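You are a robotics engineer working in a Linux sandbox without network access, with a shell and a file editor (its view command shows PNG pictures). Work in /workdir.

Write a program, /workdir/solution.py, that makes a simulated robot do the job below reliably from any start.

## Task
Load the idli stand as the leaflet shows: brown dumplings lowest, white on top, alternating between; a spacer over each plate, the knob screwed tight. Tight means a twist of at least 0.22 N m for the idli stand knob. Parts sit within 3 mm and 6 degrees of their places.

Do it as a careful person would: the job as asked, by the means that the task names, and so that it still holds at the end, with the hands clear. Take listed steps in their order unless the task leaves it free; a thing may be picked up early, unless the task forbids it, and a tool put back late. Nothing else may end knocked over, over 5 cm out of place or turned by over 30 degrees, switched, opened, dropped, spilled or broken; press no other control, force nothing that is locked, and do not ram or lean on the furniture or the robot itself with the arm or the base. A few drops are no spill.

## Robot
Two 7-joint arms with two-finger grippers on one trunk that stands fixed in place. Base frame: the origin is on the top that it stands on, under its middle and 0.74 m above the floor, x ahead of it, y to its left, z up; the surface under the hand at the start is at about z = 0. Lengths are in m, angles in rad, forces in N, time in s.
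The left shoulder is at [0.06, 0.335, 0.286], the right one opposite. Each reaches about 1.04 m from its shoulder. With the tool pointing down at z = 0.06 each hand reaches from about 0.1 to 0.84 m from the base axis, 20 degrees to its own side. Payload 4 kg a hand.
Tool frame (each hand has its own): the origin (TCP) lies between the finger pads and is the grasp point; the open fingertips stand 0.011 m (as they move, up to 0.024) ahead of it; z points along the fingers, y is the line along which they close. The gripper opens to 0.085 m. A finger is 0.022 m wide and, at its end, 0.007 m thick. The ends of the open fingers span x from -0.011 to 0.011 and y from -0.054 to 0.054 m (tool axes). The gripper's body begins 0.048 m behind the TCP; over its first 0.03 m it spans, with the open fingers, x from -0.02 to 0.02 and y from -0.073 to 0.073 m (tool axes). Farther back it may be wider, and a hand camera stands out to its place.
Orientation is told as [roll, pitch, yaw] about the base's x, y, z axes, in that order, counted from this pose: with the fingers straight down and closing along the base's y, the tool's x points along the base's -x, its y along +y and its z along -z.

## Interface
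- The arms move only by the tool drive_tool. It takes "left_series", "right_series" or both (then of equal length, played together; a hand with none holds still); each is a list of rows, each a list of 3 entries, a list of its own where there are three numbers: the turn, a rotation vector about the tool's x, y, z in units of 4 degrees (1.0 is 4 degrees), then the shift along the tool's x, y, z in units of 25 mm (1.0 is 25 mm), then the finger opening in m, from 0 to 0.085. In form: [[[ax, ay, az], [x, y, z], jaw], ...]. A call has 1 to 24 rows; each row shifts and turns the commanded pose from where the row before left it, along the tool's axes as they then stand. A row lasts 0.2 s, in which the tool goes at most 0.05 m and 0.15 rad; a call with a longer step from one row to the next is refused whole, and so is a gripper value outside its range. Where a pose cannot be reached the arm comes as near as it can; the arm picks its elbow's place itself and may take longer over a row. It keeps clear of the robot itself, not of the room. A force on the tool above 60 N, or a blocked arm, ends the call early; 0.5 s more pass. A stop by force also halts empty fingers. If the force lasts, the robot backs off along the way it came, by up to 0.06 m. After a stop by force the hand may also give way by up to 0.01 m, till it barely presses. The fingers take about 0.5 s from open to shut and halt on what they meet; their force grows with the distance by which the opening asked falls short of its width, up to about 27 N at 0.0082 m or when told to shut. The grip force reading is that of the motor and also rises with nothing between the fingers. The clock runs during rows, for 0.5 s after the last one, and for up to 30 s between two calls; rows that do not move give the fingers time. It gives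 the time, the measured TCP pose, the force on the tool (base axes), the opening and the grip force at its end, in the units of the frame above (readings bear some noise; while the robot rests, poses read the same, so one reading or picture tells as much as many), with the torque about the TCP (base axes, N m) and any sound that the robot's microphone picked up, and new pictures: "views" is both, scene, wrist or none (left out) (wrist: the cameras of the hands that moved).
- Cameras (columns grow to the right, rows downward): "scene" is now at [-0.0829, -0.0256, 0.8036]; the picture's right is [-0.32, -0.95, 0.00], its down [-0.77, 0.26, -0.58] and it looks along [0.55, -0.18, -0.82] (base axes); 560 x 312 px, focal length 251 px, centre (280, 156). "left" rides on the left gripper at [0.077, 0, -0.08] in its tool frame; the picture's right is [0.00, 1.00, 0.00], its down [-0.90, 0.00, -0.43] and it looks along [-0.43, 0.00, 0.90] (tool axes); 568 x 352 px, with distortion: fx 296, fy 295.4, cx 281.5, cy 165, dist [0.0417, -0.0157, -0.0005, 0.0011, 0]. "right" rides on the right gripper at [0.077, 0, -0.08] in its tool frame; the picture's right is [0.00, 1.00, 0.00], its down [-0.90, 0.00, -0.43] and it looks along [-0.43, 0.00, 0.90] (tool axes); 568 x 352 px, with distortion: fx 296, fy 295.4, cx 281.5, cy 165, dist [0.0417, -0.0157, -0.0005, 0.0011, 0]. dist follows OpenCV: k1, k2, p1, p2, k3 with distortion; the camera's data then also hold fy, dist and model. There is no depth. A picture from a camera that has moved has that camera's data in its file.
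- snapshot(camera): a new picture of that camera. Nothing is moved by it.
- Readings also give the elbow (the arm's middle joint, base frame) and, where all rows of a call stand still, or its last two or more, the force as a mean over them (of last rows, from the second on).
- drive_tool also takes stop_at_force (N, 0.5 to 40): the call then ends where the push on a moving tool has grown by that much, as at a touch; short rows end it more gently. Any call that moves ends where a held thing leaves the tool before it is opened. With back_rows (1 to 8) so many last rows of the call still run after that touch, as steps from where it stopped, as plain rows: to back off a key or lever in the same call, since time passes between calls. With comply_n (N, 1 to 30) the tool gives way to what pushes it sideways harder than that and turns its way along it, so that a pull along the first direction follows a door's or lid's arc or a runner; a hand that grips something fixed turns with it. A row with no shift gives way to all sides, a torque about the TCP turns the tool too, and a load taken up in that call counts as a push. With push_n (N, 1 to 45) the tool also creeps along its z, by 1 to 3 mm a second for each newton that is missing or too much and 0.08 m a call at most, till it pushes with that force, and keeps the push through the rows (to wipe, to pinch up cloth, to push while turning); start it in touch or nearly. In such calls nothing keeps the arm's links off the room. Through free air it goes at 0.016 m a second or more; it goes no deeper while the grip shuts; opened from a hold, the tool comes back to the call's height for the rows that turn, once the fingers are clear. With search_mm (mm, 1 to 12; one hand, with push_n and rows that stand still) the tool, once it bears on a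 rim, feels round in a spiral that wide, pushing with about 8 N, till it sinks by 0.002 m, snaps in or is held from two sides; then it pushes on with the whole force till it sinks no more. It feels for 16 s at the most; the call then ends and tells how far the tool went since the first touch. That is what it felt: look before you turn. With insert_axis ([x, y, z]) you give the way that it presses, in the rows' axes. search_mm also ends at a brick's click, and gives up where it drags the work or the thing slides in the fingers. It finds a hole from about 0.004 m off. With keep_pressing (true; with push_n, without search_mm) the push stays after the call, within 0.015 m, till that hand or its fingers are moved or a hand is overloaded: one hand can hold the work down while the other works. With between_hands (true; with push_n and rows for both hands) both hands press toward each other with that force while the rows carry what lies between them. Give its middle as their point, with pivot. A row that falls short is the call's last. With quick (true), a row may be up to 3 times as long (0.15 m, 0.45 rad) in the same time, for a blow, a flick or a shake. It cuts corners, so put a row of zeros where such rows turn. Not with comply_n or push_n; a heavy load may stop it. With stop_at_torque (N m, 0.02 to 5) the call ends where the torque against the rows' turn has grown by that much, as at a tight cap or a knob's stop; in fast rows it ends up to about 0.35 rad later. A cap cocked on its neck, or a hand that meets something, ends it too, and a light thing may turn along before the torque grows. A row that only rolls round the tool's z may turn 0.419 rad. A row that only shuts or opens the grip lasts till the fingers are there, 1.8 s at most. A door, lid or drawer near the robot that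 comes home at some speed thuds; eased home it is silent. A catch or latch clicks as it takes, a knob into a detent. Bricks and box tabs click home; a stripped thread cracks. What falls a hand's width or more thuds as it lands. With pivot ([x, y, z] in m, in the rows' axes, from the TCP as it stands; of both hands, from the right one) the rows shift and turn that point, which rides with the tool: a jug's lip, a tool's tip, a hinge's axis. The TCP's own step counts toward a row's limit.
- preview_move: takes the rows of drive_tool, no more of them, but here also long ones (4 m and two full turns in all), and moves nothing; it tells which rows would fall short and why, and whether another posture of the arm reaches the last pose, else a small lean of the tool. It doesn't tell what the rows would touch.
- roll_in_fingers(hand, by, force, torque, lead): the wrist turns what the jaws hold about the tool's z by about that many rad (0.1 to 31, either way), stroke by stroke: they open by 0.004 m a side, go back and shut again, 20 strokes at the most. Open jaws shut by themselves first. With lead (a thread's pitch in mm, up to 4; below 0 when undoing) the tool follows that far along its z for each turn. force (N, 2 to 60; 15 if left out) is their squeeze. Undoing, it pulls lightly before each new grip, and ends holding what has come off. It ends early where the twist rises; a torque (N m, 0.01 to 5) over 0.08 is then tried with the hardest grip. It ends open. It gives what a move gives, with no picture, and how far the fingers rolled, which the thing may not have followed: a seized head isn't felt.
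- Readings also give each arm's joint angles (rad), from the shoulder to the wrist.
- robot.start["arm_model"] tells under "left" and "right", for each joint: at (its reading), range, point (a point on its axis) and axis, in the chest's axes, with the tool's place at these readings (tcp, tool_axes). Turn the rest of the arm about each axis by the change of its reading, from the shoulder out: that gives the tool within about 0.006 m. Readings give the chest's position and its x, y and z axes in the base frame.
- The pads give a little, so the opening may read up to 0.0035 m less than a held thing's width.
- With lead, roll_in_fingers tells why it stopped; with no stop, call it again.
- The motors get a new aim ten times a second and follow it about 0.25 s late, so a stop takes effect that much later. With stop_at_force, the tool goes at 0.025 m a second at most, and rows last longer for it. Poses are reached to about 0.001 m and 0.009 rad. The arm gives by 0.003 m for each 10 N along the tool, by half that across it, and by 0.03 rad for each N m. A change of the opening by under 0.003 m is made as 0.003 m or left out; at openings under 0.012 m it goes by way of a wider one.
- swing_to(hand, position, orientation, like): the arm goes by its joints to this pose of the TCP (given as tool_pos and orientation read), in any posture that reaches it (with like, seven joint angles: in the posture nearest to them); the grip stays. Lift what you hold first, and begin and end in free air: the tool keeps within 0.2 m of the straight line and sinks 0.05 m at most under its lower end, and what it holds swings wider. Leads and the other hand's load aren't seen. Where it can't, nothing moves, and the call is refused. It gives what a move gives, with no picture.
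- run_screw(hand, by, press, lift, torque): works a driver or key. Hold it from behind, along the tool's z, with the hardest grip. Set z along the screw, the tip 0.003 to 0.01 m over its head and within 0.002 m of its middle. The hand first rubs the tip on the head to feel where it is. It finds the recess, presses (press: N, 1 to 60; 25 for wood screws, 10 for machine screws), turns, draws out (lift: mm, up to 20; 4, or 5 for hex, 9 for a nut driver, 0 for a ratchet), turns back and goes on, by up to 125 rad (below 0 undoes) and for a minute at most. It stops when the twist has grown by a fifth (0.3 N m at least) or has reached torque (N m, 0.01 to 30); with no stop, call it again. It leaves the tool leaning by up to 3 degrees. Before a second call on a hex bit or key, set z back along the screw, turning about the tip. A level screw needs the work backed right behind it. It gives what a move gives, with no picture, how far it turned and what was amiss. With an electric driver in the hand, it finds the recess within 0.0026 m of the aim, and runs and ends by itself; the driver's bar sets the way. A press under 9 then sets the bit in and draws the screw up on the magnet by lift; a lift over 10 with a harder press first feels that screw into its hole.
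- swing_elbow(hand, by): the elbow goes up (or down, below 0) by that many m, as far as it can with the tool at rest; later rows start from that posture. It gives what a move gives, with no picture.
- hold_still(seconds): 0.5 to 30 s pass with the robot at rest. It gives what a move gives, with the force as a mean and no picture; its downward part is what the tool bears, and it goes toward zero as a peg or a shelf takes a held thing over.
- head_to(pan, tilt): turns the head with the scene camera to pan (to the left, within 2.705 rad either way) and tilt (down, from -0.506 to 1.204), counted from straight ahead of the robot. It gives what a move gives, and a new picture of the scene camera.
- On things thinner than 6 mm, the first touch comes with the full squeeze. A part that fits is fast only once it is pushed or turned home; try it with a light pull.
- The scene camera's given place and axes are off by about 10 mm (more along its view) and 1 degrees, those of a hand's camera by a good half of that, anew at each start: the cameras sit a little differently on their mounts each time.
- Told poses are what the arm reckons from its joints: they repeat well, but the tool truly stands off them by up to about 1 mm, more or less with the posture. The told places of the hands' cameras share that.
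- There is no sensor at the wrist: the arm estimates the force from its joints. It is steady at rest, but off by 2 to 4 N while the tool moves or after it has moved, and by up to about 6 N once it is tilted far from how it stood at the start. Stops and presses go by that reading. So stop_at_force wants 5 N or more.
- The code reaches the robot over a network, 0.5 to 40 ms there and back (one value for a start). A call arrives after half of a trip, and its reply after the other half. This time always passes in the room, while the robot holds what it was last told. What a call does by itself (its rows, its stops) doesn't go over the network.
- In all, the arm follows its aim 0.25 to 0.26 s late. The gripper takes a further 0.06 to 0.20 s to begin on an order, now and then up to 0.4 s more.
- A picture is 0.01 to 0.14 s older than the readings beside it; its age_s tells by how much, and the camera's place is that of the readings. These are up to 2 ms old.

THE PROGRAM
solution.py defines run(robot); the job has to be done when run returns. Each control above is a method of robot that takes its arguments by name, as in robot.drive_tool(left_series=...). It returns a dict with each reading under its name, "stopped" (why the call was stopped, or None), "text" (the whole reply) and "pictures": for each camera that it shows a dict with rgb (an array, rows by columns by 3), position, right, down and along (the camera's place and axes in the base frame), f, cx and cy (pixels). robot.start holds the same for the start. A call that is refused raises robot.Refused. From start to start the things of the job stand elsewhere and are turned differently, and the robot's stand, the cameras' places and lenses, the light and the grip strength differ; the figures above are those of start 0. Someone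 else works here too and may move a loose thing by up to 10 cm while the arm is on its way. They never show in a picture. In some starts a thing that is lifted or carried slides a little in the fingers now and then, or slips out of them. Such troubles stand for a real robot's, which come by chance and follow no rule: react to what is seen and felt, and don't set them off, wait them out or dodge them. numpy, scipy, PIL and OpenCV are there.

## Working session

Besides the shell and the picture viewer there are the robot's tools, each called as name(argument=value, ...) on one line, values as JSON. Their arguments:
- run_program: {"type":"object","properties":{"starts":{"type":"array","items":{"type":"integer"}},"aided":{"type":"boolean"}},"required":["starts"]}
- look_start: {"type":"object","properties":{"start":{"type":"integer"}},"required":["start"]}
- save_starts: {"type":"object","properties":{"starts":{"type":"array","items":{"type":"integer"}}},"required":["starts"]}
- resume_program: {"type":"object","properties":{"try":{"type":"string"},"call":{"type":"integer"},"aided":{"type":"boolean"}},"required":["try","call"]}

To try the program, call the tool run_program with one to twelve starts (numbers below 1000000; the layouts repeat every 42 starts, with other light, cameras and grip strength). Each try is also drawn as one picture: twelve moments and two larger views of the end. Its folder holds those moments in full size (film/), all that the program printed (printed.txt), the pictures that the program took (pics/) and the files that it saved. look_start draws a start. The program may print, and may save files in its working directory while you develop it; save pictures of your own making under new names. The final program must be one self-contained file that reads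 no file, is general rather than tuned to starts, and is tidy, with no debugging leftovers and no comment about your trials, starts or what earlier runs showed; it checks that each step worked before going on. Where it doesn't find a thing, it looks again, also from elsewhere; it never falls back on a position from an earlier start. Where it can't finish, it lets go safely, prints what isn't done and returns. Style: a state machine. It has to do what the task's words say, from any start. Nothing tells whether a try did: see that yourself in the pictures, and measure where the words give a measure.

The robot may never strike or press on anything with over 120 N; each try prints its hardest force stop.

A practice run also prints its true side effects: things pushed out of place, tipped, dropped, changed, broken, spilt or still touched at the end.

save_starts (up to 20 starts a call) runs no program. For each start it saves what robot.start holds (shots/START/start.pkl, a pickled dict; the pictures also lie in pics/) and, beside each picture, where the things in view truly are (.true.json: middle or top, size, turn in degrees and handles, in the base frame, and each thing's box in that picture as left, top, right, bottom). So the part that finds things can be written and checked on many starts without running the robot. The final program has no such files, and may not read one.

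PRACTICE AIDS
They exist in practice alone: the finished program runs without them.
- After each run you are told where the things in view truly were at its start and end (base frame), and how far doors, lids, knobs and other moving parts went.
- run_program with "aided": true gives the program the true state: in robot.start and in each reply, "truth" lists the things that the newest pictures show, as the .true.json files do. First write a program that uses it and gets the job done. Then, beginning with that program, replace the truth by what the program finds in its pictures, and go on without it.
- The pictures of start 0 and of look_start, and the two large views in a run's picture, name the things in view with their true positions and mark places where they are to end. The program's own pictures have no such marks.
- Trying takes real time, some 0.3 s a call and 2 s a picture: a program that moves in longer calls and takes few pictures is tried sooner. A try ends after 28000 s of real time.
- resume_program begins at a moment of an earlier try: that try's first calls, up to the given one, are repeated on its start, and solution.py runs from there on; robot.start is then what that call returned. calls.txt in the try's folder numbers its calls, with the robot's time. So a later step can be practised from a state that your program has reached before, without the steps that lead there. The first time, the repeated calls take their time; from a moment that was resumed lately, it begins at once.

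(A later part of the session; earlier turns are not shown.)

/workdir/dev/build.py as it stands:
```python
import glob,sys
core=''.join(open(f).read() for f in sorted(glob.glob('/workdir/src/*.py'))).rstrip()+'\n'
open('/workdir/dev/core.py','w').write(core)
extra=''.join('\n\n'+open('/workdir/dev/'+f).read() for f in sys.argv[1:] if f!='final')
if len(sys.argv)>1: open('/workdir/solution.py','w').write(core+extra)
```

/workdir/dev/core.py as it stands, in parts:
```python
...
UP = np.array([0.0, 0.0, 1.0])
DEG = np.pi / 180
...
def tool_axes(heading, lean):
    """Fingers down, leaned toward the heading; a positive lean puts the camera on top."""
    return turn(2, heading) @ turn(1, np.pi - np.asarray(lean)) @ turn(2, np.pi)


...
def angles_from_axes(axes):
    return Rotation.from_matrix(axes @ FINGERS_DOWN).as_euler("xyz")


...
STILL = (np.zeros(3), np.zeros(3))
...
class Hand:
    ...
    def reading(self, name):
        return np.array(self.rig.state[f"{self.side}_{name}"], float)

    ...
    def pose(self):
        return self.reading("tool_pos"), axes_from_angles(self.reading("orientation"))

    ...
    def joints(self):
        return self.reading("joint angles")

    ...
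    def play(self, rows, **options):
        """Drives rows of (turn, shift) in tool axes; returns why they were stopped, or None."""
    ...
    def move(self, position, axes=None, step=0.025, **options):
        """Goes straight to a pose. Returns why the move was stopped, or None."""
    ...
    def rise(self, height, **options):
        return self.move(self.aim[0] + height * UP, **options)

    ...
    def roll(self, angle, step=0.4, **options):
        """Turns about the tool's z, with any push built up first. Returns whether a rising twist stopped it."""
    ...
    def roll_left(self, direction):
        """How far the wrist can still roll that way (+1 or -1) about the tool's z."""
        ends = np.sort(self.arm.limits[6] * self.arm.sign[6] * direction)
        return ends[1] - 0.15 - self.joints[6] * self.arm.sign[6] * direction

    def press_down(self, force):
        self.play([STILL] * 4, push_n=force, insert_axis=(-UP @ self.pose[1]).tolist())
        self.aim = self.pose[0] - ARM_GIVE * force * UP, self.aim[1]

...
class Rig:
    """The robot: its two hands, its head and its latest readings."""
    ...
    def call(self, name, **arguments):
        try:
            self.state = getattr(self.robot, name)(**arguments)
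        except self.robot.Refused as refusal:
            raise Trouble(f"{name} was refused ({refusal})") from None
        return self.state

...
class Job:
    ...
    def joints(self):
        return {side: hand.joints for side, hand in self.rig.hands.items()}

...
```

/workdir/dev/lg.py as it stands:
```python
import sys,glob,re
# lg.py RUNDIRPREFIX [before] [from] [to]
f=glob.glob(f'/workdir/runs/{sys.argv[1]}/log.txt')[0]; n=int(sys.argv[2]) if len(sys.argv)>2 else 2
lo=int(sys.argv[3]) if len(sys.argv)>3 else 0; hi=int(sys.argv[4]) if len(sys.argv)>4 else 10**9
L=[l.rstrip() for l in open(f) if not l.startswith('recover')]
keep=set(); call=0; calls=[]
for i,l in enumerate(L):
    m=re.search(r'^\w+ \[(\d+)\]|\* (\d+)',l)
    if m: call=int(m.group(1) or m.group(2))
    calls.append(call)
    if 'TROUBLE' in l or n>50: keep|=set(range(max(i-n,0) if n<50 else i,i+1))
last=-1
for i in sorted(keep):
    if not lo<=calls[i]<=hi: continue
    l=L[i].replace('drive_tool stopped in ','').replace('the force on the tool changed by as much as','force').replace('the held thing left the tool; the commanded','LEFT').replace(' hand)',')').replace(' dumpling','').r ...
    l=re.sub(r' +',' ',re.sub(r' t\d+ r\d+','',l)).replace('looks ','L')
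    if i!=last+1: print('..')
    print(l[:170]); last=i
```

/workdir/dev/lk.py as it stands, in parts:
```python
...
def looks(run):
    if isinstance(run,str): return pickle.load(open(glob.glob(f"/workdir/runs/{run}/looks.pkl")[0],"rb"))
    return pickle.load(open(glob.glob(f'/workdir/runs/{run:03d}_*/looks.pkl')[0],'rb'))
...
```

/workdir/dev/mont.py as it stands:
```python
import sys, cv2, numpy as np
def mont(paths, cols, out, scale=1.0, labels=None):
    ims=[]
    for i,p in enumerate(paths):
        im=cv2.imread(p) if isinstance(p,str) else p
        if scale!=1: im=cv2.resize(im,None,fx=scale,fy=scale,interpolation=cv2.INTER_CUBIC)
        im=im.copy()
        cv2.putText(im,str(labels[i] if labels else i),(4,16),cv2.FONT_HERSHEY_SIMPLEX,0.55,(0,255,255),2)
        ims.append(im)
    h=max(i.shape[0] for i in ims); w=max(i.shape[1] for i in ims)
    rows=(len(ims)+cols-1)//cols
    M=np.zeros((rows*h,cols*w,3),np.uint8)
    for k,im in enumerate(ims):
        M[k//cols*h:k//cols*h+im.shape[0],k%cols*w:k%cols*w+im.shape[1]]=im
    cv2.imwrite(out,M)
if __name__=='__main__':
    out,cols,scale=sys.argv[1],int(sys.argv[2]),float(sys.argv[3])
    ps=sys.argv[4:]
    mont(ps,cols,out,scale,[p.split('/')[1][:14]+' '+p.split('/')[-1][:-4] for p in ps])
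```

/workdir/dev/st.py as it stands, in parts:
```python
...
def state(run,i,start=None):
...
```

run_program(starts=[46,50,13,14,29,23,19,17], aided=true)

```text
start 46: the program ran to its end; ended at 1088 s after 638 calls; force stops 0; side effects: none; picture: runs/047_start46/film.png
truly, at the start (base frame, m): idli stand foot middle [0.51, 0.181, 0.081], turned -88.0 degrees; idli plate middle [0.787, 0.114, 0.013], turned -48.0 degrees; brass spacer middle [0.505, -0.085, 0.009], turned -104.0 degrees; ragi dumpling middle [0.37, -0.027, 0.021], turned -169.0 degrees; ragi dumpling middle [0.316, -0.107, 0.021], turned -132.0 degrees; ragi dumpling middle [0.262, -0.186, 0.021], turned -95.0 degrees; ragi dumpling middle [0.17, -0.065, 0.021], turned -58.0 degrees; idli plate middle [0.66, -0.135, 0.013], turned -153.0 degrees; brass spacer middle [0.319, 0.109, 0.009], turned -108.0 degrees; ragi dumpling middle [0.396, -0.16, 0.021], turned -21.0 degrees; rice dumpling middle [0.303, -0.04, 0.021], turned 16.0 degrees; ragi dumpling middle [0.25, -0.119, 0.021], turned 53.0 degrees; rice dumpling middle [0.196, -0.199, 0.021], turned 90.0 degrees; idli plate middle [0.902, -0.175, 0.013], turned -4.0 degrees; brass spacer middle [0.418, 0.073, 0.009], turned 87.0 degrees; rice dumpling middle [0.383, -0.094, 0.021], turned 127.0 degrees
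truly, at the end (base frame, m): idli plate middle [0.509, 0.18, 0.035], turned 13.0 degrees; brass spacer middle [0.509, 0.181, 0.145], turned -43.0 degrees; idli plate middle [0.509, 0.181, 0.079], turned -122.0 degrees; rice dumpling middle [0.532, 0.219, 0.128], turned -171.0 degrees; idli plate middle [0.508, 0.18, 0.123], turned 103.0 degrees; rice dumpling middle [0.554, 0.191, 0.084], turned 148.0 degrees; rice dumpling middle [0.484, 0.141, 0.128], turned -86.0 degrees; rice dumpling middle [0.469, 0.204, 0.128], turned -67.0 degrees; rice dumpling middle [0.547, 0.156, 0.128], turned -63.0 degrees; idli stand knob middle [0.509, 0.18, 0.169], turned -37.0 degrees; leaflet middle [0.399, -0.374, 0.133], turned 180.0 degrees
PICK: the way down to the spacer has to be planned anew
CARRY: the left arm's swing was stopped (stopped (left hand): the held thing left the tool; the commanded pose is now the measured one)
PICK: the spacer slipped
CARRY: the right arm's swing was stopped (stopped (right hand): the held thing left the tool; the commanded pose is now the measured one)
The idli stand is loaded and its knob is tight.
tilted [('spacer', [509.0, 180.0, 92.0], 180)]
done 19 troubles 4 real 822

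start 50: the program ran to its end; ended at 1424 s after 761 calls; force stops 0; side effects: none; picture: runs/047_start50/film.png
truly, at the start (base frame, m): idli stand foot middle [0.308, 0.187, 0.081], turned 88.0 degrees; idli plate middle [0.214, 0.41, 0.013], turned -86.0 degrees; brass spacer middle [0.139, 0.208, 0.009], turned -124.0 degrees; ragi dumpling middle [0.288, 0.01, 0.021], turned -92.0 degrees; ragi dumpling middle [0.354, -0.06, 0.021], turned -55.0 degrees; ragi dumpling middle [0.419, -0.131, 0.021], turned -18.0 degrees; ragi dumpling middle [0.281, -0.194, 0.021], turned 19.0 degrees; idli plate middle [0.421, 0.38, 0.013], turned -73.0 degrees; brass spacer middle [0.446, 0.107, 0.009], turned 88.0 degrees; ragi dumpling middle [0.424, 0.005, 0.021], turned 56.0 degrees; rice dumpling middle [0.286, -0.058, 0.021], turned 93.0 degrees; ragi dumpling middle [0.351, -0.128, 0.021], turned 130.0 degrees; rice dumpling middle [0.417, -0.199, 0.021], turned 167.0 degrees; idli plate middle [0.293, 0.678, 0.013], turned -156.0 degrees; rice dumpling middle [0.356, 0.008, 0.021], turned -156.0 degrees; rice dumpling middle [0.422, -0.063, 0.021], turned -119.0 degrees
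truly, at the end (base frame, m): idli stand foot middle [0.307, 0.186, 0.081], turned 91.0 degrees; idli plate middle [0.307, 0.186, 0.079], turned -140.0 degrees; ragi dumpling middle [0.31, 0.232, 0.084], turned -15.0 degrees; ragi dumpling middle [0.301, 0.139, 0.084], turned 157.0 degrees; idli plate middle [0.307, 0.185, 0.035], turned -95.0 degrees; rice dumpling middle [0.352, 0.18, 0.084], turned 174.0 degrees; idli plate middle [0.307, 0.185, 0.123], turned -94.0 degrees; brass spacer middle [0.307, 0.186, 0.145], turned -33.0 degrees; rice dumpling middle [0.277, 0.22, 0.128], turned 166.0 degrees; rice dumpling middle [0.273, 0.155, 0.128], turned -88.0 degrees; rice dumpling middle [0.337, 0.151, 0.128], turned 68.0 degrees; idli stand knob middle [0.307, 0.186, 0.169], turned 148.0 degrees
PICK: the plate slipped
CARRY: the white dumpling does not sit in the fingers as it did
CHECK: white dumpling of tier 2 is not seen in its place
CARRY: the right arm's swing was stopped (stopped (right hand): the held thing left the tool; the commanded pose is now the measured one)
INSPECT: there is no white dumpling where one seemed to lie
INSPECT: there is no white dumpling where one seemed to lie
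INSPECT: there is no white dumpling where one seemed to lie
The idli stand is loaded and its knob is tight.
tilted []
done 19 troubles 7 real 995

start 13: the program ran to its end; ended at 1270 s after 691 calls; force stops 0; side effects: none; picture: runs/047_start13/film.png
truly, at the start (base frame, m): idli stand foot middle [0.328, 0.146, 0.081], turned -94.0 degrees; idli plate middle [0.217, 0.34, 0.013], turned -101.0 degrees; brass spacer middle [0.427, 0.079, 0.009], turned -157.0 degrees; ragi dumpling middle [0.291, -0.035, 0.021], turned -89.0 degrees; ragi dumpling middle [0.36, -0.102, 0.021], turned -52.0 degrees; ragi dumpling middle [0.43, -0.169, 0.021], turned -15.0 degrees; ragi dumpling middle [0.295, -0.239, 0.021], turned 22.0 degrees; idli plate middle [0.432, 0.346, 0.013], turned -82.0 degrees; brass spacer middle [0.454, 0.129, 0.009], turned 84.0 degrees; ragi dumpling middle [0.427, -0.033, 0.021], turned 59.0 degrees; rice dumpling middle [0.292, -0.103, 0.021], turned 96.0 degrees; ragi dumpling middle [0.362, -0.17, 0.021], turned 133.0 degrees; rice dumpling middle [0.431, -0.237, 0.021], turned 170.0 degrees; idli plate middle [0.393, 0.602, 0.013], turned -22.0 degrees; brass spacer middle [0.208, 0.197, 0.009], turned -63.0 degrees; rice dumpling middle [0.359, -0.034, 0.021], turned -153.0 degrees
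truly, at the end (base frame, m): idli stand foot middle [0.269, 0.105, 0.081], turned -53.0 degrees; idli plate middle [0.27, 0.105, 0.035], turned -46.0 degrees; ragi dumpling middle [0.27, 0.059, 0.04], turned 34.0 degrees; ragi dumpling middle [0.301, 0.073, 0.084], turned -169.0 degrees; idli plate middle [0.269, 0.105, 0.079], turned -1.0 degrees; rice dumpling middle [0.303, 0.139, 0.084], turned 117.0 degrees; rice dumpling middle [0.271, 0.153, 0.128], turned -111.0 degrees; idli plate middle [0.269, 0.105, 0.123], turned -47.0 degrees; brass spacer middle [0.27, 0.105, 0.145], turned -82.0 degrees; rice dumpling middle [0.237, 0.074, 0.084], turned -94.0 degrees; rice dumpling middle [0.223, 0.107, 0.128], turned -29.0 degrees; rice dumpling middle [0.267, 0.058, 0.128], turned -57.0 degrees; rice dumpling middle [0.315, 0.104, 0.128], turned 86.0 degrees; idli stand knob middle [0.269, 0.105, 0.169], turned 114.0 degrees
AIM: the stand is not where it was
CARRY: the right arm's swing was stopped (stopped (right hand): the held thing left the tool; the commanded pose is now the measured one)
SCREW: the knob did not catch the thread
The idli stand is loaded and its knob is tight.
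tilted []
done 19 troubles 3 real 883

start 14: the program ran to its end; ended at 1409 s after 777 calls; force stops 0; side effects: none; picture: runs/047_start14/film.png
truly, at the start (base frame, m): idli stand foot middle [0.353, 0.234, 0.081], turned -100.0 degrees; idli plate middle [0.235, 0.427, 0.013], turned -89.0 degrees; brass spacer middle [0.247, 0.234, 0.009], turned -145.0 degrees; ragi dumpling middle [0.321, 0.088, 0.021], turned -108.0 degrees; ragi dumpling middle [0.366, 0.002, 0.021], turned -71.0 degrees; ragi dumpling middle [0.41, -0.083, 0.021], turned -34.0 degrees; ragi dumpling middle [0.26, -0.107, 0.021], turned 3.0 degrees; idli plate middle [0.457, 0.416, 0.013], turned -89.0 degrees; brass spacer middle [0.159, 0.193, 0.009], turned -144.0 degrees; ragi dumpling middle [0.451, 0.047, 0.021], turned 40.0 degrees; rice dumpling middle [0.301, 0.023, 0.021], turned 77.0 degrees; ragi dumpling middle [0.345, -0.063, 0.021], turned 114.0 degrees; rice dumpling middle [0.39, -0.148, 0.021], turned 151.0 degrees; idli plate middle [0.251, 0.68, 0.013], turned 147.0 degrees; brass spacer middle [0.064, 0.096, 0.009], turned -118.0 degrees; rice dumpling middle [0.386, 0.067, 0.021], turned -172.0 degrees
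truly, at the end (base frame, m): idli stand foot middle [0.352, 0.234, 0.081], turned 79.0 degrees; idli plate middle [0.353, 0.234, 0.079], turned 116.0 degrees; ragi dumpling middle [0.311, 0.212, 0.04], turned 21.0 degrees; idli plate middle [0.353, 0.234, 0.035], turned 72.0 degrees; ragi dumpling middle [0.376, 0.19, 0.04], turned -88.0 degrees; rice dumpling middle [0.31, 0.25, 0.084], turned -51.0 degrees; rice dumpling middle [0.312, 0.215, 0.128], turned -80.0 degrees; idli plate middle [0.353, 0.234, 0.123], turned -109.0 degrees; rice dumpling middle [0.396, 0.219, 0.084], turned 12.0 degrees; rice dumpling middle [0.374, 0.193, 0.128], turned -16.0 degrees; rice dumpling middle [0.334, 0.275, 0.128], turned -172.0 degrees; idli stand knob middle [0.352, 0.234, 0.169], turned -99.0 degrees; dumpling tray middle [0.355, -0.03, 0.005], turned -108.0 degrees
CARRY: the right arm's swing was stopped (stopped (right hand): the held thing left the tool; the commanded pose is now the measured one)
SCREW: the knob did not catch the thread
SCREW: the knob did not catch the thread
SCREW: the knob did not catch the thread
The idli stand is loaded and its knob is tight.
tilted []
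done 19 troubles 4 real 1021

start 29: the program ran to its end; ended at 1234 s after 704 calls; force stops 0; side effects: none; picture: runs/047_start29/film.png
truly, at the start (base frame, m): idli stand foot middle [0.539, -0.101, 0.081], turned 173.0 degrees; idli plate middle [0.739, 0.045, 0.013], turned -159.0 degrees; brass spacer middle [0.557, -0.206, 0.009], turned 15.0 degrees; ragi dumpling middle [0.369, -0.005, 0.021], turned -174.0 degrees; ragi dumpling middle [0.309, -0.08, 0.021], turned -137.0 degrees; ragi dumpling middle [0.249, -0.155, 0.021], turned -100.0 degrees; ragi dumpling middle [0.166, -0.028, 0.021], turned -63.0 degrees; idli plate middle [0.74, -0.174, 0.013], turned -166.0 degrees; brass spacer middle [0.599, 0.166, 0.009], turned 62.0 degrees; ragi dumpling middle [0.384, -0.14, 0.021], turned -26.0 degrees; rice dumpling middle [0.301, -0.012, 0.021], turned 11.0 degrees; ragi dumpling middle [0.242, -0.088, 0.021], turned 48.0 degrees; rice dumpling middle [0.182, -0.163, 0.021], turned 85.0 degrees; idli plate middle [0.967, 0.027, 0.013], turned -96.0 degrees; rice dumpling middle [0.377, -0.072, 0.021], turned 122.0 degrees; rice dumpling middle [0.317, -0.148, 0.021], turned 159.0 degrees
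truly, at the end (base frame, m): idli stand foot middle [0.539, -0.1, 0.081], turned 170.0 degrees; idli plate middle [0.54, -0.099, 0.079], turned 141.0 degrees; brass spacer middle [0.54, -0.099, 0.057], turned 27.0 degrees; ragi dumpling middle [0.504, -0.069, 0.04], turned 153.0 degrees; idli plate middle [0.54, -0.099, 0.035], turned -174.0 degrees; brass spacer middle [0.54, -0.1, 0.101], turned -1.0 degrees; ragi dumpling middle [0.569, -0.063, 0.04], turned -67.0 degrees; rice dumpling middle [0.505, -0.071, 0.128], turned -11.0 degrees; idli plate middle [0.54, -0.099, 0.123], turned -175.0 degrees; rice dumpling middle [0.495, -0.104, 0.084], turned 110.0 degrees; rice dumpling middle [0.587, -0.094, 0.084], turned -95.0 degrees; rice dumpling middle [0.509, -0.135, 0.128], turned -177.0 degrees; rice dumpling middle [0.569, -0.064, 0.128], turned 90.0 degrees; idli stand knob middle [0.539, -0.1, 0.169], turned 175.0 degrees; leaflet middle [0.501, -0.362, 0.133], turned -180.0 degrees
CARRY: the brown dumpling does not sit in the fingers as it did
CHECK: brown dumpling of tier 2 is not seen in its place
PICK: the white dumpling slipped
INSPECT: there is no white dumpling where one seemed to lie
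PICK: the white dumpling is not where it was
INSPECT: there is no knob where one seemed to lie
The idli stand is loaded and its knob is tight.
tilted []
done 19 troubles 6 real 903

start 23: the program ran to its end; ended at 956 s after 525 calls; force stops 0; side effects: none; picture: runs/047_start23/film.png
truly, at the start (base frame, m): idli stand foot middle [0.548, -0.04, 0.081], turned 179.0 degrees; idli plate middle [0.711, 0.143, 0.013], turned 77.0 degrees; brass spacer middle [0.565, 0.108, 0.009], turned -116.0 degrees; ragi dumpling middle [0.353, -0.046, 0.021], turned -175.0 degrees; ragi dumpling middle [0.292, -0.12, 0.021], turned -138.0 degrees; ragi dumpling middle [0.23, -0.194, 0.021], turned -101.0 degrees; ragi dumpling middle [0.15, -0.065, 0.021], turned -64.0 degrees; idli plate middle [0.752, -0.1, 0.013], turned -162.0 degrees; brass spacer middle [0.43, 0.212, 0.009], turned 39.0 degrees; ragi dumpling middle [0.366, -0.181, 0.021], turned -27.0 degrees; rice dumpling middle [0.285, -0.052, 0.021], turned 10.0 degrees; ragi dumpling middle [0.224, -0.126, 0.021], turned 47.0 degrees; rice dumpling middle [0.163, -0.2, 0.021], turned 84.0 degrees; idli plate middle [0.982, -0.09, 0.013], turned 155.0 degrees; brass spacer middle [0.605, -0.188, 0.009], turned -172.0 degrees; rice dumpling middle [0.36, -0.114, 0.021], turned 121.0 degrees
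truly, at the end (base frame, m): idli stand foot middle [0.548, -0.039, 0.081], turned 179.0 degrees; idli plate middle [0.548, -0.039, 0.079], turned 141.0 degrees; brass spacer middle [0.548, -0.039, 0.057], turned -147.0 degrees; ragi dumpling middle [0.575, -0.002, 0.041], turned 154.0 degrees; ragi dumpling middle [0.518, -0.074, 0.04], turned 114.0 degrees; ragi dumpling middle [0.542, 0.007, 0.084], turned -12.0 degrees; idli plate middle [0.547, -0.039, 0.035], turned -173.0 degrees; brass spacer middle [0.547, -0.038, 0.145], turned -2.0 degrees; ragi dumpling middle [0.509, -0.011, 0.041], turned -156.0 degrees; rice dumpling middle [0.593, -0.033, 0.084], turned 61.0 degrees; ragi dumpling middle [0.583, -0.067, 0.04], turned -72.0 degrees; rice dumpling middle [0.576, -0.001, 0.128], turned -67.0 degrees; idli plate middle [0.547, -0.038, 0.123], turned 95.0 degrees; brass spacer middle [0.547, -0.038, 0.101], turned 167.0 degrees; rice dumpling middle [0.501, -0.043, 0.084], turned 31.0 degrees; rice dumpling middle [0.511, -0.007, 0.128], turned -115.0 degrees
CARRY: the stand is not where it was
The idli stand is loaded and its knob is tight.
tilted []
done 19 troubles 1 real 764

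start 19: the program ran to its end; ended at 580 s after 370 calls; force stops 0; side effects: none; picture: runs/047_start19/film.png
truly, at the start (base frame, m): idli stand foot middle [0.267, 0.178, 0.081], turned 88.0 degrees; idli plate middle [0.221, 0.4, 0.013], turned -101.0 degrees; ragi dumpling middle [0.243, -0.009, 0.021], turned -85.0 degrees; ragi dumpling middle [0.317, -0.072, 0.021], turned -48.0 degrees; ragi dumpling middle [0.39, -0.134, 0.021], turned -11.0 degrees; ragi dumpling middle [0.26, -0.213, 0.021], turned 26.0 degrees; idli plate middle [0.431, 0.379, 0.013], turned -88.0 degrees; brass spacer middle [0.103, 0.093, 0.009], turned -98.0 degrees; ragi dumpling middle [0.379, 0.002, 0.021], turned 63.0 degrees; rice dumpling middle [0.249, -0.077, 0.021], turned 100.0 degrees; ragi dumpling middle [0.322, -0.139, 0.021], turned 137.0 degrees; rice dumpling middle [0.395, -0.202, 0.021], turned 174.0 degrees; idli plate middle [0.356, 0.658, 0.013], turned 89.0 degrees; brass spacer middle [0.445, 0.133, 0.009], turned -35.0 degrees; rice dumpling middle [0.311, -0.004, 0.021], turned -149.0 degrees; rice dumpling middle [0.384, -0.066, 0.021], turned -112.0 degrees
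truly, at the end (base frame, m): idli stand foot middle [0.194, 0.136, 0.081], turned 92.0 degrees; idli plate middle [0.194, 0.135, 0.035], turned -61.0 degrees; brass spacer middle [0.086, -0.01, 0.009], turned 105.0 degrees; ragi dumpling middle [0.207, 0.179, 0.041], turned -105.0 degrees; ragi dumpling middle [0.18, 0.09, 0.041], turned -78.0 degrees; ragi dumpling middle [0.39, -0.134, 0.021], turned -11.0 degrees; ragi dumpling middle [0.26, -0.213, 0.021], turned 26.0 degrees; idli plate middle [0.194, 0.135, 0.079], turned -11.0 degrees; brass spacer middle [0.194, 0.135, 0.057], turned -108.0 degrees; ragi dumpling middle [0.15, 0.149, 0.041], turned -137.0 degrees; rice dumpling middle [0.249, -0.077, 0.021], turned 100.0 degrees; ragi dumpling middle [0.238, 0.123, 0.041], turned 108.0 degrees; rice dumpling middle [0.395, -0.202, 0.021], turned 174.0 degrees; idli plate middle [0.356, 0.658, 0.013], turned 89.0 degrees; brass spacer middle [0.445, 0.133, 0.009], turned -35.0 degrees; rice dumpling middle [0.311, -0.004, 0.021], turned -149.0 degrees
AIM: the stand is not where it was
CHECK: plate of tier 2 has to be set right
AIM: the stand is not where it was
LOCATE: the stand is not found
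LOCATE: the stand is not found
LOCATE: the stand is not found
LOCATE: the stand is not found
LOCATE: the stand is not found
LOCATE: the stand is not found
LOCATE: the stand is not found
LOCATE: the stand is not found
LOCATE: the stand is not found
LOCATE: the stand is not found
LOCATE: the stand is not found
Not done: plate of tier 2 and the 12 steps after it.
tilted []
done 6 troubles 14 real 431

start 17: the program ran to its end; ended at 1032 s after 598 calls; force stops 0; side effects: none; picture: runs/047_start17/film.png
truly, at the start (base frame, m): idli stand foot middle [0.357, -0.162, 0.081], turned -91.0 degrees; idli plate middle [0.163, -0.03, 0.013], turned -86.0 degrees; brass spacer middle [0.532, -0.161, 0.009], turned 146.0 degrees; ragi dumpling middle [0.28, -0.369, 0.021], turned -76.0 degrees; ragi dumpling middle [0.362, -0.419, 0.021], turned -39.0 degrees; ragi dumpling middle [0.444, -0.469, 0.021], turned -2.0 degrees; ragi dumpling middle [0.327, -0.567, 0.021], turned 35.0 degrees; idli plate middle [0.448, 0.031, 0.013], turned -77.0 degrees; brass spacer middle [0.483, -0.209, 0.009], turned -101.0 degrees; ragi dumpling middle [0.412, -0.337, 0.021], turned 72.0 degrees; rice dumpling middle [0.296, -0.435, 0.021], turned 109.0 degrees; ragi dumpling middle [0.378, -0.485, 0.021], turned 146.0 degrees; rice dumpling middle [0.46, -0.535, 0.021], turned -177.0 degrees; idli plate middle [0.462, 0.267, 0.013], turned -159.0 degrees; brass spacer middle [0.464, -0.15, 0.009], turned -49.0 degrees; rice dumpling middle [0.346, -0.353, 0.021], turned -140.0 degrees
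truly, at the end (base frame, m): idli stand foot middle [0.358, -0.163, 0.081], turned -90.0 degrees; idli plate middle [0.358, -0.162, 0.079], turned -153.0 degrees; ragi dumpling middle [0.317, -0.184, 0.04], turned 32.0 degrees; ragi dumpling middle [0.381, -0.203, 0.041], turned 116.0 degrees; ragi dumpling middle [0.344, -0.206, 0.084], turned 96.0 degrees; idli plate middle [0.358, -0.162, 0.035], turned -107.0 degrees; rice dumpling middle [0.334, -0.121, 0.128], turned 69.0 degrees; rice dumpling middle [0.378, -0.202, 0.128], turned -126.0 degrees; idli plate middle [0.357, -0.162, 0.123], turned -107.0 degrees; brass spacer middle [0.358, -0.162, 0.145], turned -40.0 degrees; rice dumpling middle [0.313, -0.148, 0.084], turned -90.0 degrees; rice dumpling middle [0.401, -0.176, 0.084], turned -44.0 degrees; rice dumpling middle [0.318, -0.183, 0.128], turned 15.0 degrees; rice dumpling middle [0.397, -0.14, 0.128], turned 42.0 degrees; idli stand knob middle [0.358, -0.163, 0.169], turned -69.0 degrees
The idli stand is loaded and its knob is tight.
tilted []
done 19 troubles 0 real 793
```

```bash
cd /workdir/dev; for s in 14 13; do echo == $s; ./py lg.py 047_start$s 99 | cut -c1-200 | awk '/#18 knob/{c=1} c==1' | grep -v " hold" | head -40; done
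```

```text
== 14
choose [617] L102-101 #18 knob right lean -20/-20 cost 1.3 from [101.3 221. 0. ] to [151.1 127. 0. ] -> PICK
 part err n/a
 load 103 True before n/a after n/a w 0.0356 41.4
carry [625] L103-103 top err [-3.2 0. -0. ] yaw0.2 
 * 629 row 10 (right): force [152.7 126.8 33. ] F [0.5, -2.1, 1.4] Tz -0.21 w 0.0356 41.5
choose [633] L105-104 #18 knob right lean 0/0 cost 0.9 from [149.9 127.5 0. ] to [350.8 233. 154. ] -> PICK
 part err n/a
 load 106 True before n/a after n/a w 0.0356 41.9
carry [640] L106-106 top err [-2.3 0.7 -0. ] yaw0.2 
 * 645 row 5 (right): force [351.9 233.7 193.5] F [-0.9, -1.8, 0.8] Tz -0.03 w 0.0356 41.7
screw [643] L107-106 TROUBLE the knob did not catch the thread []
 load 107 True before n/a after n/a w 0.0356 41.8
 load 108 True before n/a after n/a w 0.0361 41.8
carry [653] L108-108 top err [-1.7 0.1 -0. ] yaw-0.2 
 * 662 row 5 (right): force [349.3 231.9 193.3] F [0.8, -1.0, 0.8] Tz -0.12 w 0.0361 41.9
screw [657] L109-108 TROUBLE the knob did not catch the thread []
 load 109 True before n/a after n/a w 0.0356 41.9
 load 110 True before n/a after n/a w 0.0353 41.7
carry [670] L110-110 top err [-1.9 0.4 -0. ] yaw-0.2 
 * 676 row 4 (right): force [350.1 232.4 191.2] F [-1.0, -1.5, 1.6] Tz 0.07 w 0.0353 42.0
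screw [674] L111-110 TROUBLE the knob did not catch the thread []
 load 111 True before n/a after n/a w 0.0353 41.6
put_back [684] L112-111
 * 687 row 6 (right): force [152.6 129. 28.8] F [-0.5, -1.7, 0.6] Tz 0.11 w 0.0353 41.6
choose [691] L113-112 #18 knob right lean 0/0 cost 0.9 from [151. 126.4 0. ] to [151. 126.4 0. ] -> INSPECT
inspect [691] L113-115 knob [151.7 129.7 19.5] n/a
choose [699] L116-115 #18 knob right lean 0/0 cost 0.8 from [151.7 129.7 0. ] to [348.1 231.4 154. ] -> PICK
 part err n/a
 load 117 True before n/a after n/a w 0.0353 41.7
carry [706] L117-117 top err [-1.2 0.9 -0. ] yaw0.5 
 * 711 row 5 (right): force [349.3 233.1 191.9] F [0.0, 0.1, 2.5] Tz -0.08 w 0.0353 41.5
screw [709] L118-117
 * 766 row 8 (right): the torque grew by the amount asked; the com [349.8 233.9 188.2] F [0.3, -1.5, 0.9] Tz -0.24 w 0.0356 41.1
 * 772 row 6 (right): the torque grew by the amount asked; the com [349.1 233.6 188.3] F [-0.8, -0.1, 0.5] Tz -0.24 w 0.0356 41.4
tighten [716] L118-117
check [775] L118-118 goal-truth n/a top [-1.8 -0.1 -0. ] yaw-0.3 
choose [776] L119-118 #19 knob right lean 0/0 cost 0.8 from [152.5 128.6 0. ] to [348.1 231.4 154. ] -> FINISH
finish [776] L119-118
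== 13
choose [579] L115-114 #18 knob right lean 0/0 cost 1.3 from [167.1 -0.8 0. ] to [266.4 104.4 154. ] -> PICK
 part err n/a
 load 116 True before n/a after n/a w 0.0357 40.9
carry [588] L116-116 top err [-0.5 1.7 -0. ] yaw-0.3 
 * 597 row 4 (right): force [266.6 105.3 193.7] F [-0.5, -0.9, 1.3] Tz 0.19 w 0.0357 40.9
screw [592] L117-116 TROUBLE the knob did not catch the thread []
 load 117 True before n/a after n/a w 0.0357 40.4
 load 118 True before n/a after n/a w 0.0357 40.7
carry [605] L118-118 top err [-0.1 1.6 -0. ] yaw-0.7 
 * 613 row 5 (right): force [270.3 106.4 192.3] F [4.0, 1.1, 0.4] Tz 0.38 w 0.0357 41.0
screw [610] L119-118
 * 654 row 6 (right): the torque grew by the amount asked; the com [269. 105.8 189.8] F [1.2, 0.0, 0.4] Tz 0.23 w 0.0357 40.4
 * 680 row 7 (right): the torque grew by the amount asked; the com [267.8 106.2 188.8] F [-0.2, -1.4, 1.4] Tz -0.03 w 0.0357 40.8
 * 685 row 6 (right): the torque grew by the amount asked; the com [268.9 105.5 189. ] F [-0.5, -1.8, 0.2] Tz -0.16 w 0.0357 41.5
tighten [618] L119-118
check [688] L119-119 goal-truth n/a top [ 0.2 2. -0. ] yaw-0.0 
choose [689] L120-119 #19 knob right lean 0/0 cost 1.3 from [169.8 0.5 0. ] to [266.4 104.4 154. ] -> FINISH
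finish [689] L120-119
```

```bash
cd /workdir/dev; ./py lg.py 047_start19 99 | cut -c1-200 | awk '/#6 plate/{c=1} c==1' | head -40; ./py lg.py 047_start19 99 | cut -c1-200 | head -16
```

```text
choose [241] L51-50 #6 plate right lean 40/40 cost 0.4 from [428.7 379.2 0. ] to [192.6 136. 66. ] -> AIM
aim [241] L51-51 top err [-1.1 1. -0. ] yaw0.1 
 part err [0.1 1.5 0. ] yaw0.7 
 hold 0.0216 31.9
 load 54 True before [-0.5 1.3 -0.5] yaw-0.2 after [-0.3 1.5 -0.6] yaw0.0 w 0.0216 32.1
carry [251] L53-54 top err [-1.1 1. -0. ] yaw0.1 
 * 258 row 6 (right): force [198.9 135.3 190.8] F [1.3, -0.2, 0.2] Tz 0.15 w 0.0213 31.7
 * 260 row 15 (right): force [199.1 135. 105.4] F [1.4, 0.9, 3.2] Tz 0.49 w 0.0213 31.8
thread [256] L55-54 plate/spacer [199.5 134.5 227.7]
check [263] L55-55 TROUBLE plate of tier 2 has to be set right []
choose [267] L56-55 #6 plate right lean 40/40 cost 0.1 from [193.3 135.8 66. ] to [193.3 135.8 66. ] -> AIM
aim [267] L56-56 TROUBLE the stand is not where it was []
choose [272] L57-56 #6 plate right lean 40/40 cost 0.1 from [193.3 135.8 66. ] to [193.3 135.8 66. ] -> LOCATE
locate [272] L57-59 TROUBLE the stand is not found []
choose [281] L60-59 #6 plate right lean 40/40 cost 0.1 from [193.3 135.8 66. ] to [193.3 135.8 66. ] -> LOCATE
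locate [281] L60-62 TROUBLE the stand is not found []
choose [290] L63-62 #6 plate right lean 40/40 cost 0.1 from [193.3 135.8 66. ] to [193.3 135.8 66. ] -> LOCATE
locate [290] L63-65 TROUBLE the stand is not found []
choose [299] L66-65 #6 plate right lean 40/40 cost 0.1 from [193.3 135.8 66. ] to [193.3 135.8 66. ] -> LOCATE
locate [299] L66-68 TROUBLE the stand is not found []
choose [308] L69-68 #6 plate right lean 40/40 cost 0.1 from [193.3 135.8 66. ] to [193.3 135.8 66. ] -> LOCATE
locate [308] L69-71 TROUBLE the stand is not found []
choose [317] L72-71 #6 plate right lean 40/40 cost 0.1 from [193.3 135.8 66. ] to [193.3 135.8 66. ] -> LOCATE
locate [317] L72-74 TROUBLE the stand is not found []
choose [326] L75-74 #6 plate right lean 40/40 cost 0.1 from [193.3 135.8 66. ] to [193.3 135.8 66. ] -> LOCATE
locate [326] L75-77 TROUBLE the stand is not found []
choose [335] L78-77 #6 plate right lean 40/40 cost 0.1 from [193.3 135.8 66. ] to [193.3 135.8 66. ] -> LOCATE
locate [335] L78-80 TROUBLE the stand is not found []
choose [344] L81-80 #6 plate right lean 40/40 cost 0.1 from [193.3 135.8 66. ] to [193.3 135.8 66. ] -> LOCATE
locate [344] L81-83 TROUBLE the stand is not found []
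choose [353] L84-83 #6 plate right lean 40/40 cost 0.1 from [193.3 135.8 66. ] to [193.3 135.8 66. ] -> LOCATE
locate [353] L84-86 TROUBLE the stand is not found []
choose [362] L87-86 #6 plate right lean 40/40 cost 0.1 from [193.3 135.8 66. ] to [193.3 135.8 66. ] -> LOCATE
locate [362] L87-89 TROUBLE the stand is not found []
give_up [368] L90-89
survey [0] L0-1 table [291. 196. 0.] 270 leaflet [623.5 136. 0. ] tray [ 314.9 -109.6 0. ] 94
search [12] L2-4 lacking [0, 0, 0, 0, 0]
choose [20] L5-4 #0 plate left lean 47/47 cost 1.3 from [214.5 396.7 0. ] to [261.3 177.4 22. ] -> CALIBRATE
 mount [-0.4, 0.86, -0.43] [ 0.5 -4.7 -3.7] scatter 0.29 [12, 12, 12, 12, 12, 12, 12]
calibrate [20] L5-12
choose [41] L13-12 #0 plate left lean 47/47 cost 1.3 from [214.5 396.7 0. ] to [261.3 177.4 22. ] -> SEARCH
search [41] L13-14 lacking [0, 0, 0, 0, 0]
choose [45] L15-14 #0 plate left lean 47/47 cost 1.4 from [214.5 396.7 0. ] to [268. 178.4 22. ] -> AIM
aim [45] L15-15 TROUBLE the stand is not where it was []
choose [50] L16-15 #0 spacer right lean 40/40 cost 3.5 from [103.8 92.7 0. ] to [-26.1 113.8 0. ] -> CALIBRATE
 mount [-0.38, 0.33, 0.06] [ 3.5 0.7 -10.4] scatter 0.40 [12, 12, 12, 12, 12, 12, 12]
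calibrate [50] L16-23
choose [68] L24-23 #0 spacer right lean 40/40 cost 3.5 from [103.8 92.7 0. ] to [-26.8 114.7 0. ] -> PICK
 part err [-0.6 1.1 -0. ] 
 hold 0.0221 32.4
 load 25 True before [-0.8 0.1 0.4] after [-0.6 0.5 0.4] w 0.0221 31.8
```

```bash
cd /workdir/dev; cat > tr.py <<'E'
from lk import *
ls=looks(sys.argv[1])
for i in range(int(sys.argv[2]),min(int(sys.argv[3])+1,len(ls))):
    l=ls[i]; print(i,l['state'],l['side'][0],[(t['name'].split()[-1],[round(x*1e3) for x in t['centre']],t['yaw'],t['tilt']) for t in l['truth'] if any(k in t['name'] for k in sys.argv[4:])])
E
./py tr.py 047_start14 104 118 foot knob; ./py tr.py 047_start19 50 56 foot plate;  ./py tr.py 047_start13 115 119 foot knob; grep -n -A3 -B1 "^6[45][0-9] " ../runs/047_start14/calls.txt | sed -n 1,22p | tr '\n' ';'; ./py lg.py 047_start14 99 | grep mount
```

```text
104 set_down r [('foot', [353, 234, 81], -100.0, 0)]
105 pick r [('foot', [353, 234, 81], -100.0, 0)]
106 carry r [('foot', [353, 234, 81], -100.0, 0)]
107 recover r [('foot', [350, 231, 81], 75.0, 0)]
108 carry r [('foot', [350, 231, 81], 75.0, 0)]
109 recover r [('foot', [350, 231, 81], 75.0, 0)]
110 carry r [('foot', [350, 231, 81], 75.0, 0)]
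111 recover r [('foot', [351, 232, 81], 75.0, 0)]
112 set_down r [('foot', [351, 232, 81], 75.0, 0)]
113 inspect r [('foot', [351, 232, 81], 75.0, 0)]
114 inspect r [('foot', [351, 232, 81], 75.0, 0)]
115 inspect r [('foot', [351, 232, 81], 75.0, 0)]
116 pick r [('foot', [351, 232, 81], 75.0, 0)]
117 carry r [('foot', [351, 232, 81], 75.0, 0)]
118 check r [('foot', [352, 234, 81], 79.0, 0)]
50 check r [('foot', [194, 136, 81], 92.0, 0), ('plate', [194, 135, 35], -61.0, 0), ('plate', [431, 379, 13], -88.0, 0), ('plate', [356, 658, 13], 89.0, 0)]
51 aim r [('foot', [194, 136, 81], 92.0, 0), ('plate', [194, 135, 35], -61.0, 0), ('plate', [431, 379, 13], -88.0, 0), ('plate', [356, 658, 13], 89.0, 0)]
52 pick r [('foot', [194, 136, 81], 92.0, 0), ('plate', [194, 135, 35], -61.0, 0), ('plate', [431, 379, 13], -88.0, 0), ('plate', [356, 658, 13], 89.0, 0)]
53 carry r [('foot', [194, 136, 81], 92.0, 0), ('plate', [194, 135, 35], -61.0, 0), ('plate', [368, 183, 201], -58.0, 30), ('plate', [356, 658, 13], 89.0, 0)]
54 carry r [('foot', [194, 136, 81], 92.0, 0), ('plate', [194, 135, 35], -61.0, 0), ('plate', [193, 135, 201], -16.0, 0), ('plate', [356, 658, 13], 89.0, 0)]
55 check r [('foot', [194, 136, 81], 92.0, 0), ('plate', [194, 135, 35], -61.0, 0), ('plate', [194, 135, 79], -11.0, 0), ('plate', [356, 658, 13], 89.0, 0)]
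56 aim r [('foot', [194, 136, 81], 92.0, 0), ('plate', [194, 135, 35], -61.0, 0), ('plate', [194, 135, 79], -11.0, 0), ('plate', [356, 658, 13], 89.0, 0)]
115 pick r [('foot', [267, 103, 81], -92.0, 0)]
116 carry r [('foot', [267, 103, 81], -92.0, 0)]
117 recover r [('foot', [269, 104, 81], -53.0, 0)]
118 carry r [('foot', [269, 104, 81], -53.0, 0)]
119 check r [('foot', [269, 105, 81], -53.0, 0)]
639-639 1080.0 s drive_tool;640:640 1081.8 s drive_tool;641:641 1085.1 s swing_to;642:642 1089.5 s drive_tool;643:643 1089.5 s snapshot;644:644 1091.1 s drive_tool;645:645 1092.7 s drive_tool;646:646 1094.0 s drive_tool;647:647 1103.5 s drive_tool;648:648 1104.3 s drive_tool;649:649 1105.4 s drive_tool;650:650 1106.3 s drive_tool;651:651 1112.2 s drive_tool;652:652 1114.4 s drive_tool;653:653 1114.4 s snapshot;654:654 1120.3 s swing_to;655:655 1126.2 s swing_to;656:656 1130.7 s drive_tool;657:657 1130.7 s snapshot;658:658 1132.0 s drive_tool;659:659 1132.8 s drive_tool;660-660 1133.5 s drive_tool; mount [-0.58, -0.06, 0.21] [ 5.3 1.1 -7.1] scatter 0.40 [12, 12, 12, 12, 12, 12, 12]
 mount [0.07, -0.59, 0.27] [ 2.7 -3.8 -10.9] scatter 0.82 [12, 12, 11, 12, 12, 12, 12]
 * 766 row 8 (right): the torque grew by the amount asked; the com [349.8 233.9 188.2] F [0.3, -1.5, 0.9] Tz -0.24 w 0.0356 41.1
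 * 772 row 6 (right): the torque grew by the amount asked; the com [349.1 233.6 188.3] F [-0.8, -0.1, 0.5] Tz -0.24 w 0.0356 41.4
```

```bash
cd /workdir/dev; cat > kn2.py <<'E'
def run(robot):
    np.set_printoptions(precision=1,suppress=True,linewidth=200)
    mm=lambda v:(np.asarray(v)*1e3).round(1)
    rig=Rig(robot); h=rig.hands['right']; h.opening=0.0
    def rep(tag):
        r=robot.snapshot(camera='right'); T=[(t['name'][-4:],mm(t['centre']).tolist(),t['yaw'],t['tilt']) for t in r['truth'] if 'stand' in t['name']]
        print(tag,mm(h.pose[0]),'j7 %.2f'%h.joints[6],'F',h.reading('ft_force'),'T',h.reading('wrist_torque').round(2).tolist(),T,[l[:80] for l in rig.state['text'].split('\n') if 'heard' in l],flush=True)
    rep('start')
    h.press_down(6); rep('press')
    h.roll(h.roll_left(1),step=0.3,push_n=6); rep('rolled')
    h.move(h.pose[0]); rep('eased')
    row=0.0025*UP@h.pose[1]
    h.play([(np.zeros(3),row)]*2+[STILL]); rep('pulled')
    h.play([(np.zeros(3),-row)]*2); rep('down')
    for i in range(5): h.roll(-1.1); rep('back')
E
./py build.py kn2.py
```

```text
(no output)
```

resume_program(try="047_start14", call=645, aided=true)

```text
start 14: the program ran to its end; ended at 1115 s after 21 calls; force stops 0; side effects: idli knob is still touched; picture: runs/048_start14/film.png
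truly, at the start (base frame, m): idli stand foot middle [0.353, 0.234, 0.081], turned -100.0 degrees; idli plate middle [0.235, 0.427, 0.013], turned -89.0 degrees; brass spacer middle [0.247, 0.234, 0.009], turned -145.0 degrees; ragi dumpling middle [0.321, 0.088, 0.021], turned -108.0 degrees; ragi dumpling middle [0.366, 0.002, 0.021], turned -71.0 degrees; ragi dumpling middle [0.41, -0.083, 0.021], turned -34.0 degrees; ragi dumpling middle [0.26, -0.107, 0.021], turned 3.0 degrees; idli plate middle [0.457, 0.416, 0.013], turned -89.0 degrees; brass spacer middle [0.159, 0.193, 0.009], turned -144.0 degrees; ragi dumpling middle [0.451, 0.047, 0.021], turned 40.0 degrees; rice dumpling middle [0.301, 0.023, 0.021], turned 77.0 degrees; ragi dumpling middle [0.345, -0.063, 0.021], turned 114.0 degrees; rice dumpling middle [0.39, -0.148, 0.021], turned 151.0 degrees; idli plate middle [0.251, 0.68, 0.013], turned 147.0 degrees; brass spacer middle [0.064, 0.096, 0.009], turned -118.0 degrees; rice dumpling middle [0.386, 0.067, 0.021], turned -172.0 degrees
truly, at the end (base frame, m): idli plate middle [0.354, 0.233, 0.079], turned -54.0 degrees; ragi dumpling middle [0.346, 0.188, 0.085], turned 113.0 degrees; idli plate middle [0.353, 0.234, 0.035], turned -99.0 degrees; idli plate middle [0.354, 0.233, 0.123], turned 81.0 degrees; brass spacer middle [0.354, 0.233, 0.145], turned 171.0 degrees; rice dumpling middle [0.326, 0.269, 0.129], turned 175.0 degrees; rice dumpling middle [0.316, 0.205, 0.129], turned 167.0 degrees; rice dumpling middle [0.38, 0.196, 0.129], turned 19.0 degrees; idli stand knob middle [0.353, 0.233, 0.178], turned -141.0 degrees; leaflet middle [0.665, 0.199, 0.133], turned -90.0 degrees; dumpling tray middle [0.355, -0.03, 0.005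], turned -108.0 degrees
start [351.9 233.9 193.5] j7 2.56 F [-0.9 -1.8  0.8] T [0.41, 0.01, -0.03] [('foot', [353.0, 234.0, 81.0], -100.0, 0)] []
press [351.8 234.  193.5] j7 2.56 F [-1.3 -2.8  6.3] T [0.41, 0.04, -0.04] [('foot', [353.0, 234.0, 81.0], -100.0, 0)] []
rolled [351.9 234.4 193.7] j7 -2.48 F [-1.4 -1.3  6. ] T [-0.03, 0.1, -0.02] [('foot', [353.0, 234.0, 81.0], -100.0, 0)] []
eased [351.8 234.3 193.8] j7 -2.48 F [-0.6  0.   0.4] T [-0.01, 0.11, 0.0] [('foot', [353.0, 234.0, 81.0], -100.0, 0)] []
pulled [352.  233.4 197.8] j7 -2.48 F [-1.6  0.2  0.2] T [0.05, 0.04, -0.01] [('foot', [353.0, 234.0, 81.0], -100.0, 0)] []
down [352.1 233.4 193.7] j7 -2.48 F [-1.3  0.2  1.6] T [0.05, 0.04, 0.06] [('foot', [353.0, 234.0, 81.0], -100.0, 0)] []
back [352.6 233.6 193.4] j7 -1.72 F [-0.9 -0.6  0.6] T [0.1, 0.12, -0.18] [('foot', [353.0, 234.0, 81.0], -100.0, 0)] []
back [351.4 233.2 193.4] j7 -0.70 F [-3.9 -3.8  1.5] T [0.24, 0.12, -0.04] [('foot', [354.0, 234.0, 81.0], -100.0, 0)] []
back [352.7 232.9 193.4] j7 0.33 F [-1.3 -1.9  0.7] T [-0.07, -0.07, -0.13] [('foot', [354.0, 234.0, 81.0], -100.0, 0)] []
back [352.9 234.8 193.7] j7 1.38 F [1.8 1.7 0.7] T [0.27, 0.05, -0.19] [('foot', [354.0, 234.0, 81.0], -100.0, 0)] []
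back [352.1 235.4 193.8] j7 2.46 F [1.7 4.5 1.7] T [0.05, 0.2, -0.13] [('foot', [354.0, 234.0, 81.0], -100.0, 0)] []
```

```bash
cd /workdir/dev; cat > kn2.py <<'E'
def run(robot):
    np.set_printoptions(precision=1,suppress=True,linewidth=200)
    mm=lambda v:(np.asarray(v)*1e3).round(1)
    rig=Rig(robot); h=rig.hands['right']; h.opening=0.0
    def rep(tag):
        r=robot.snapshot(camera='left'); T=[(t['name'][-4:],mm(t['centre']).tolist(),t['yaw'],t['tilt']) for t in r['truth'] if 'stand' in t['name']]
        print(tag,mm(h.pose[0]),'j7 %.2f'%h.joints[6],'F',h.reading('ft_force'),'T',h.reading('wrist_torque').round(2).tolist(),T,[l[:80] for l in rig.state['text'].split('\n') if 'heard' in l],flush=True)
    print(robot.start['text'][:300])
    rig.call('swing_to',hand='left',position=[0.36,0.5,0.3],orientation=angles_from_axes(tool_axes(-90*DEG,85*DEG)).tolist())
    l=rig.hands['left']; l.aim=l.pose; l.move(np.array([0.353,0.35,0.10]),tool_axes(-90*DEG,90*DEG))
    rep('rolled')
    h.move(h.pose[0]); rep('eased')
    row=0.0025*UP@h.pose[1]
    h.play([(np.zeros(3),row)]*2+[STILL]); rep('pulled')
    h.play([(np.zeros(3),-row)]*2); rep('down')
    for i in range(5): h.roll(-1.1); rep('back')
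    h.rise(0.04,stop_at_force=8); rep('up')
E
./py build.py kn2.py
```

```text
(no output)
```

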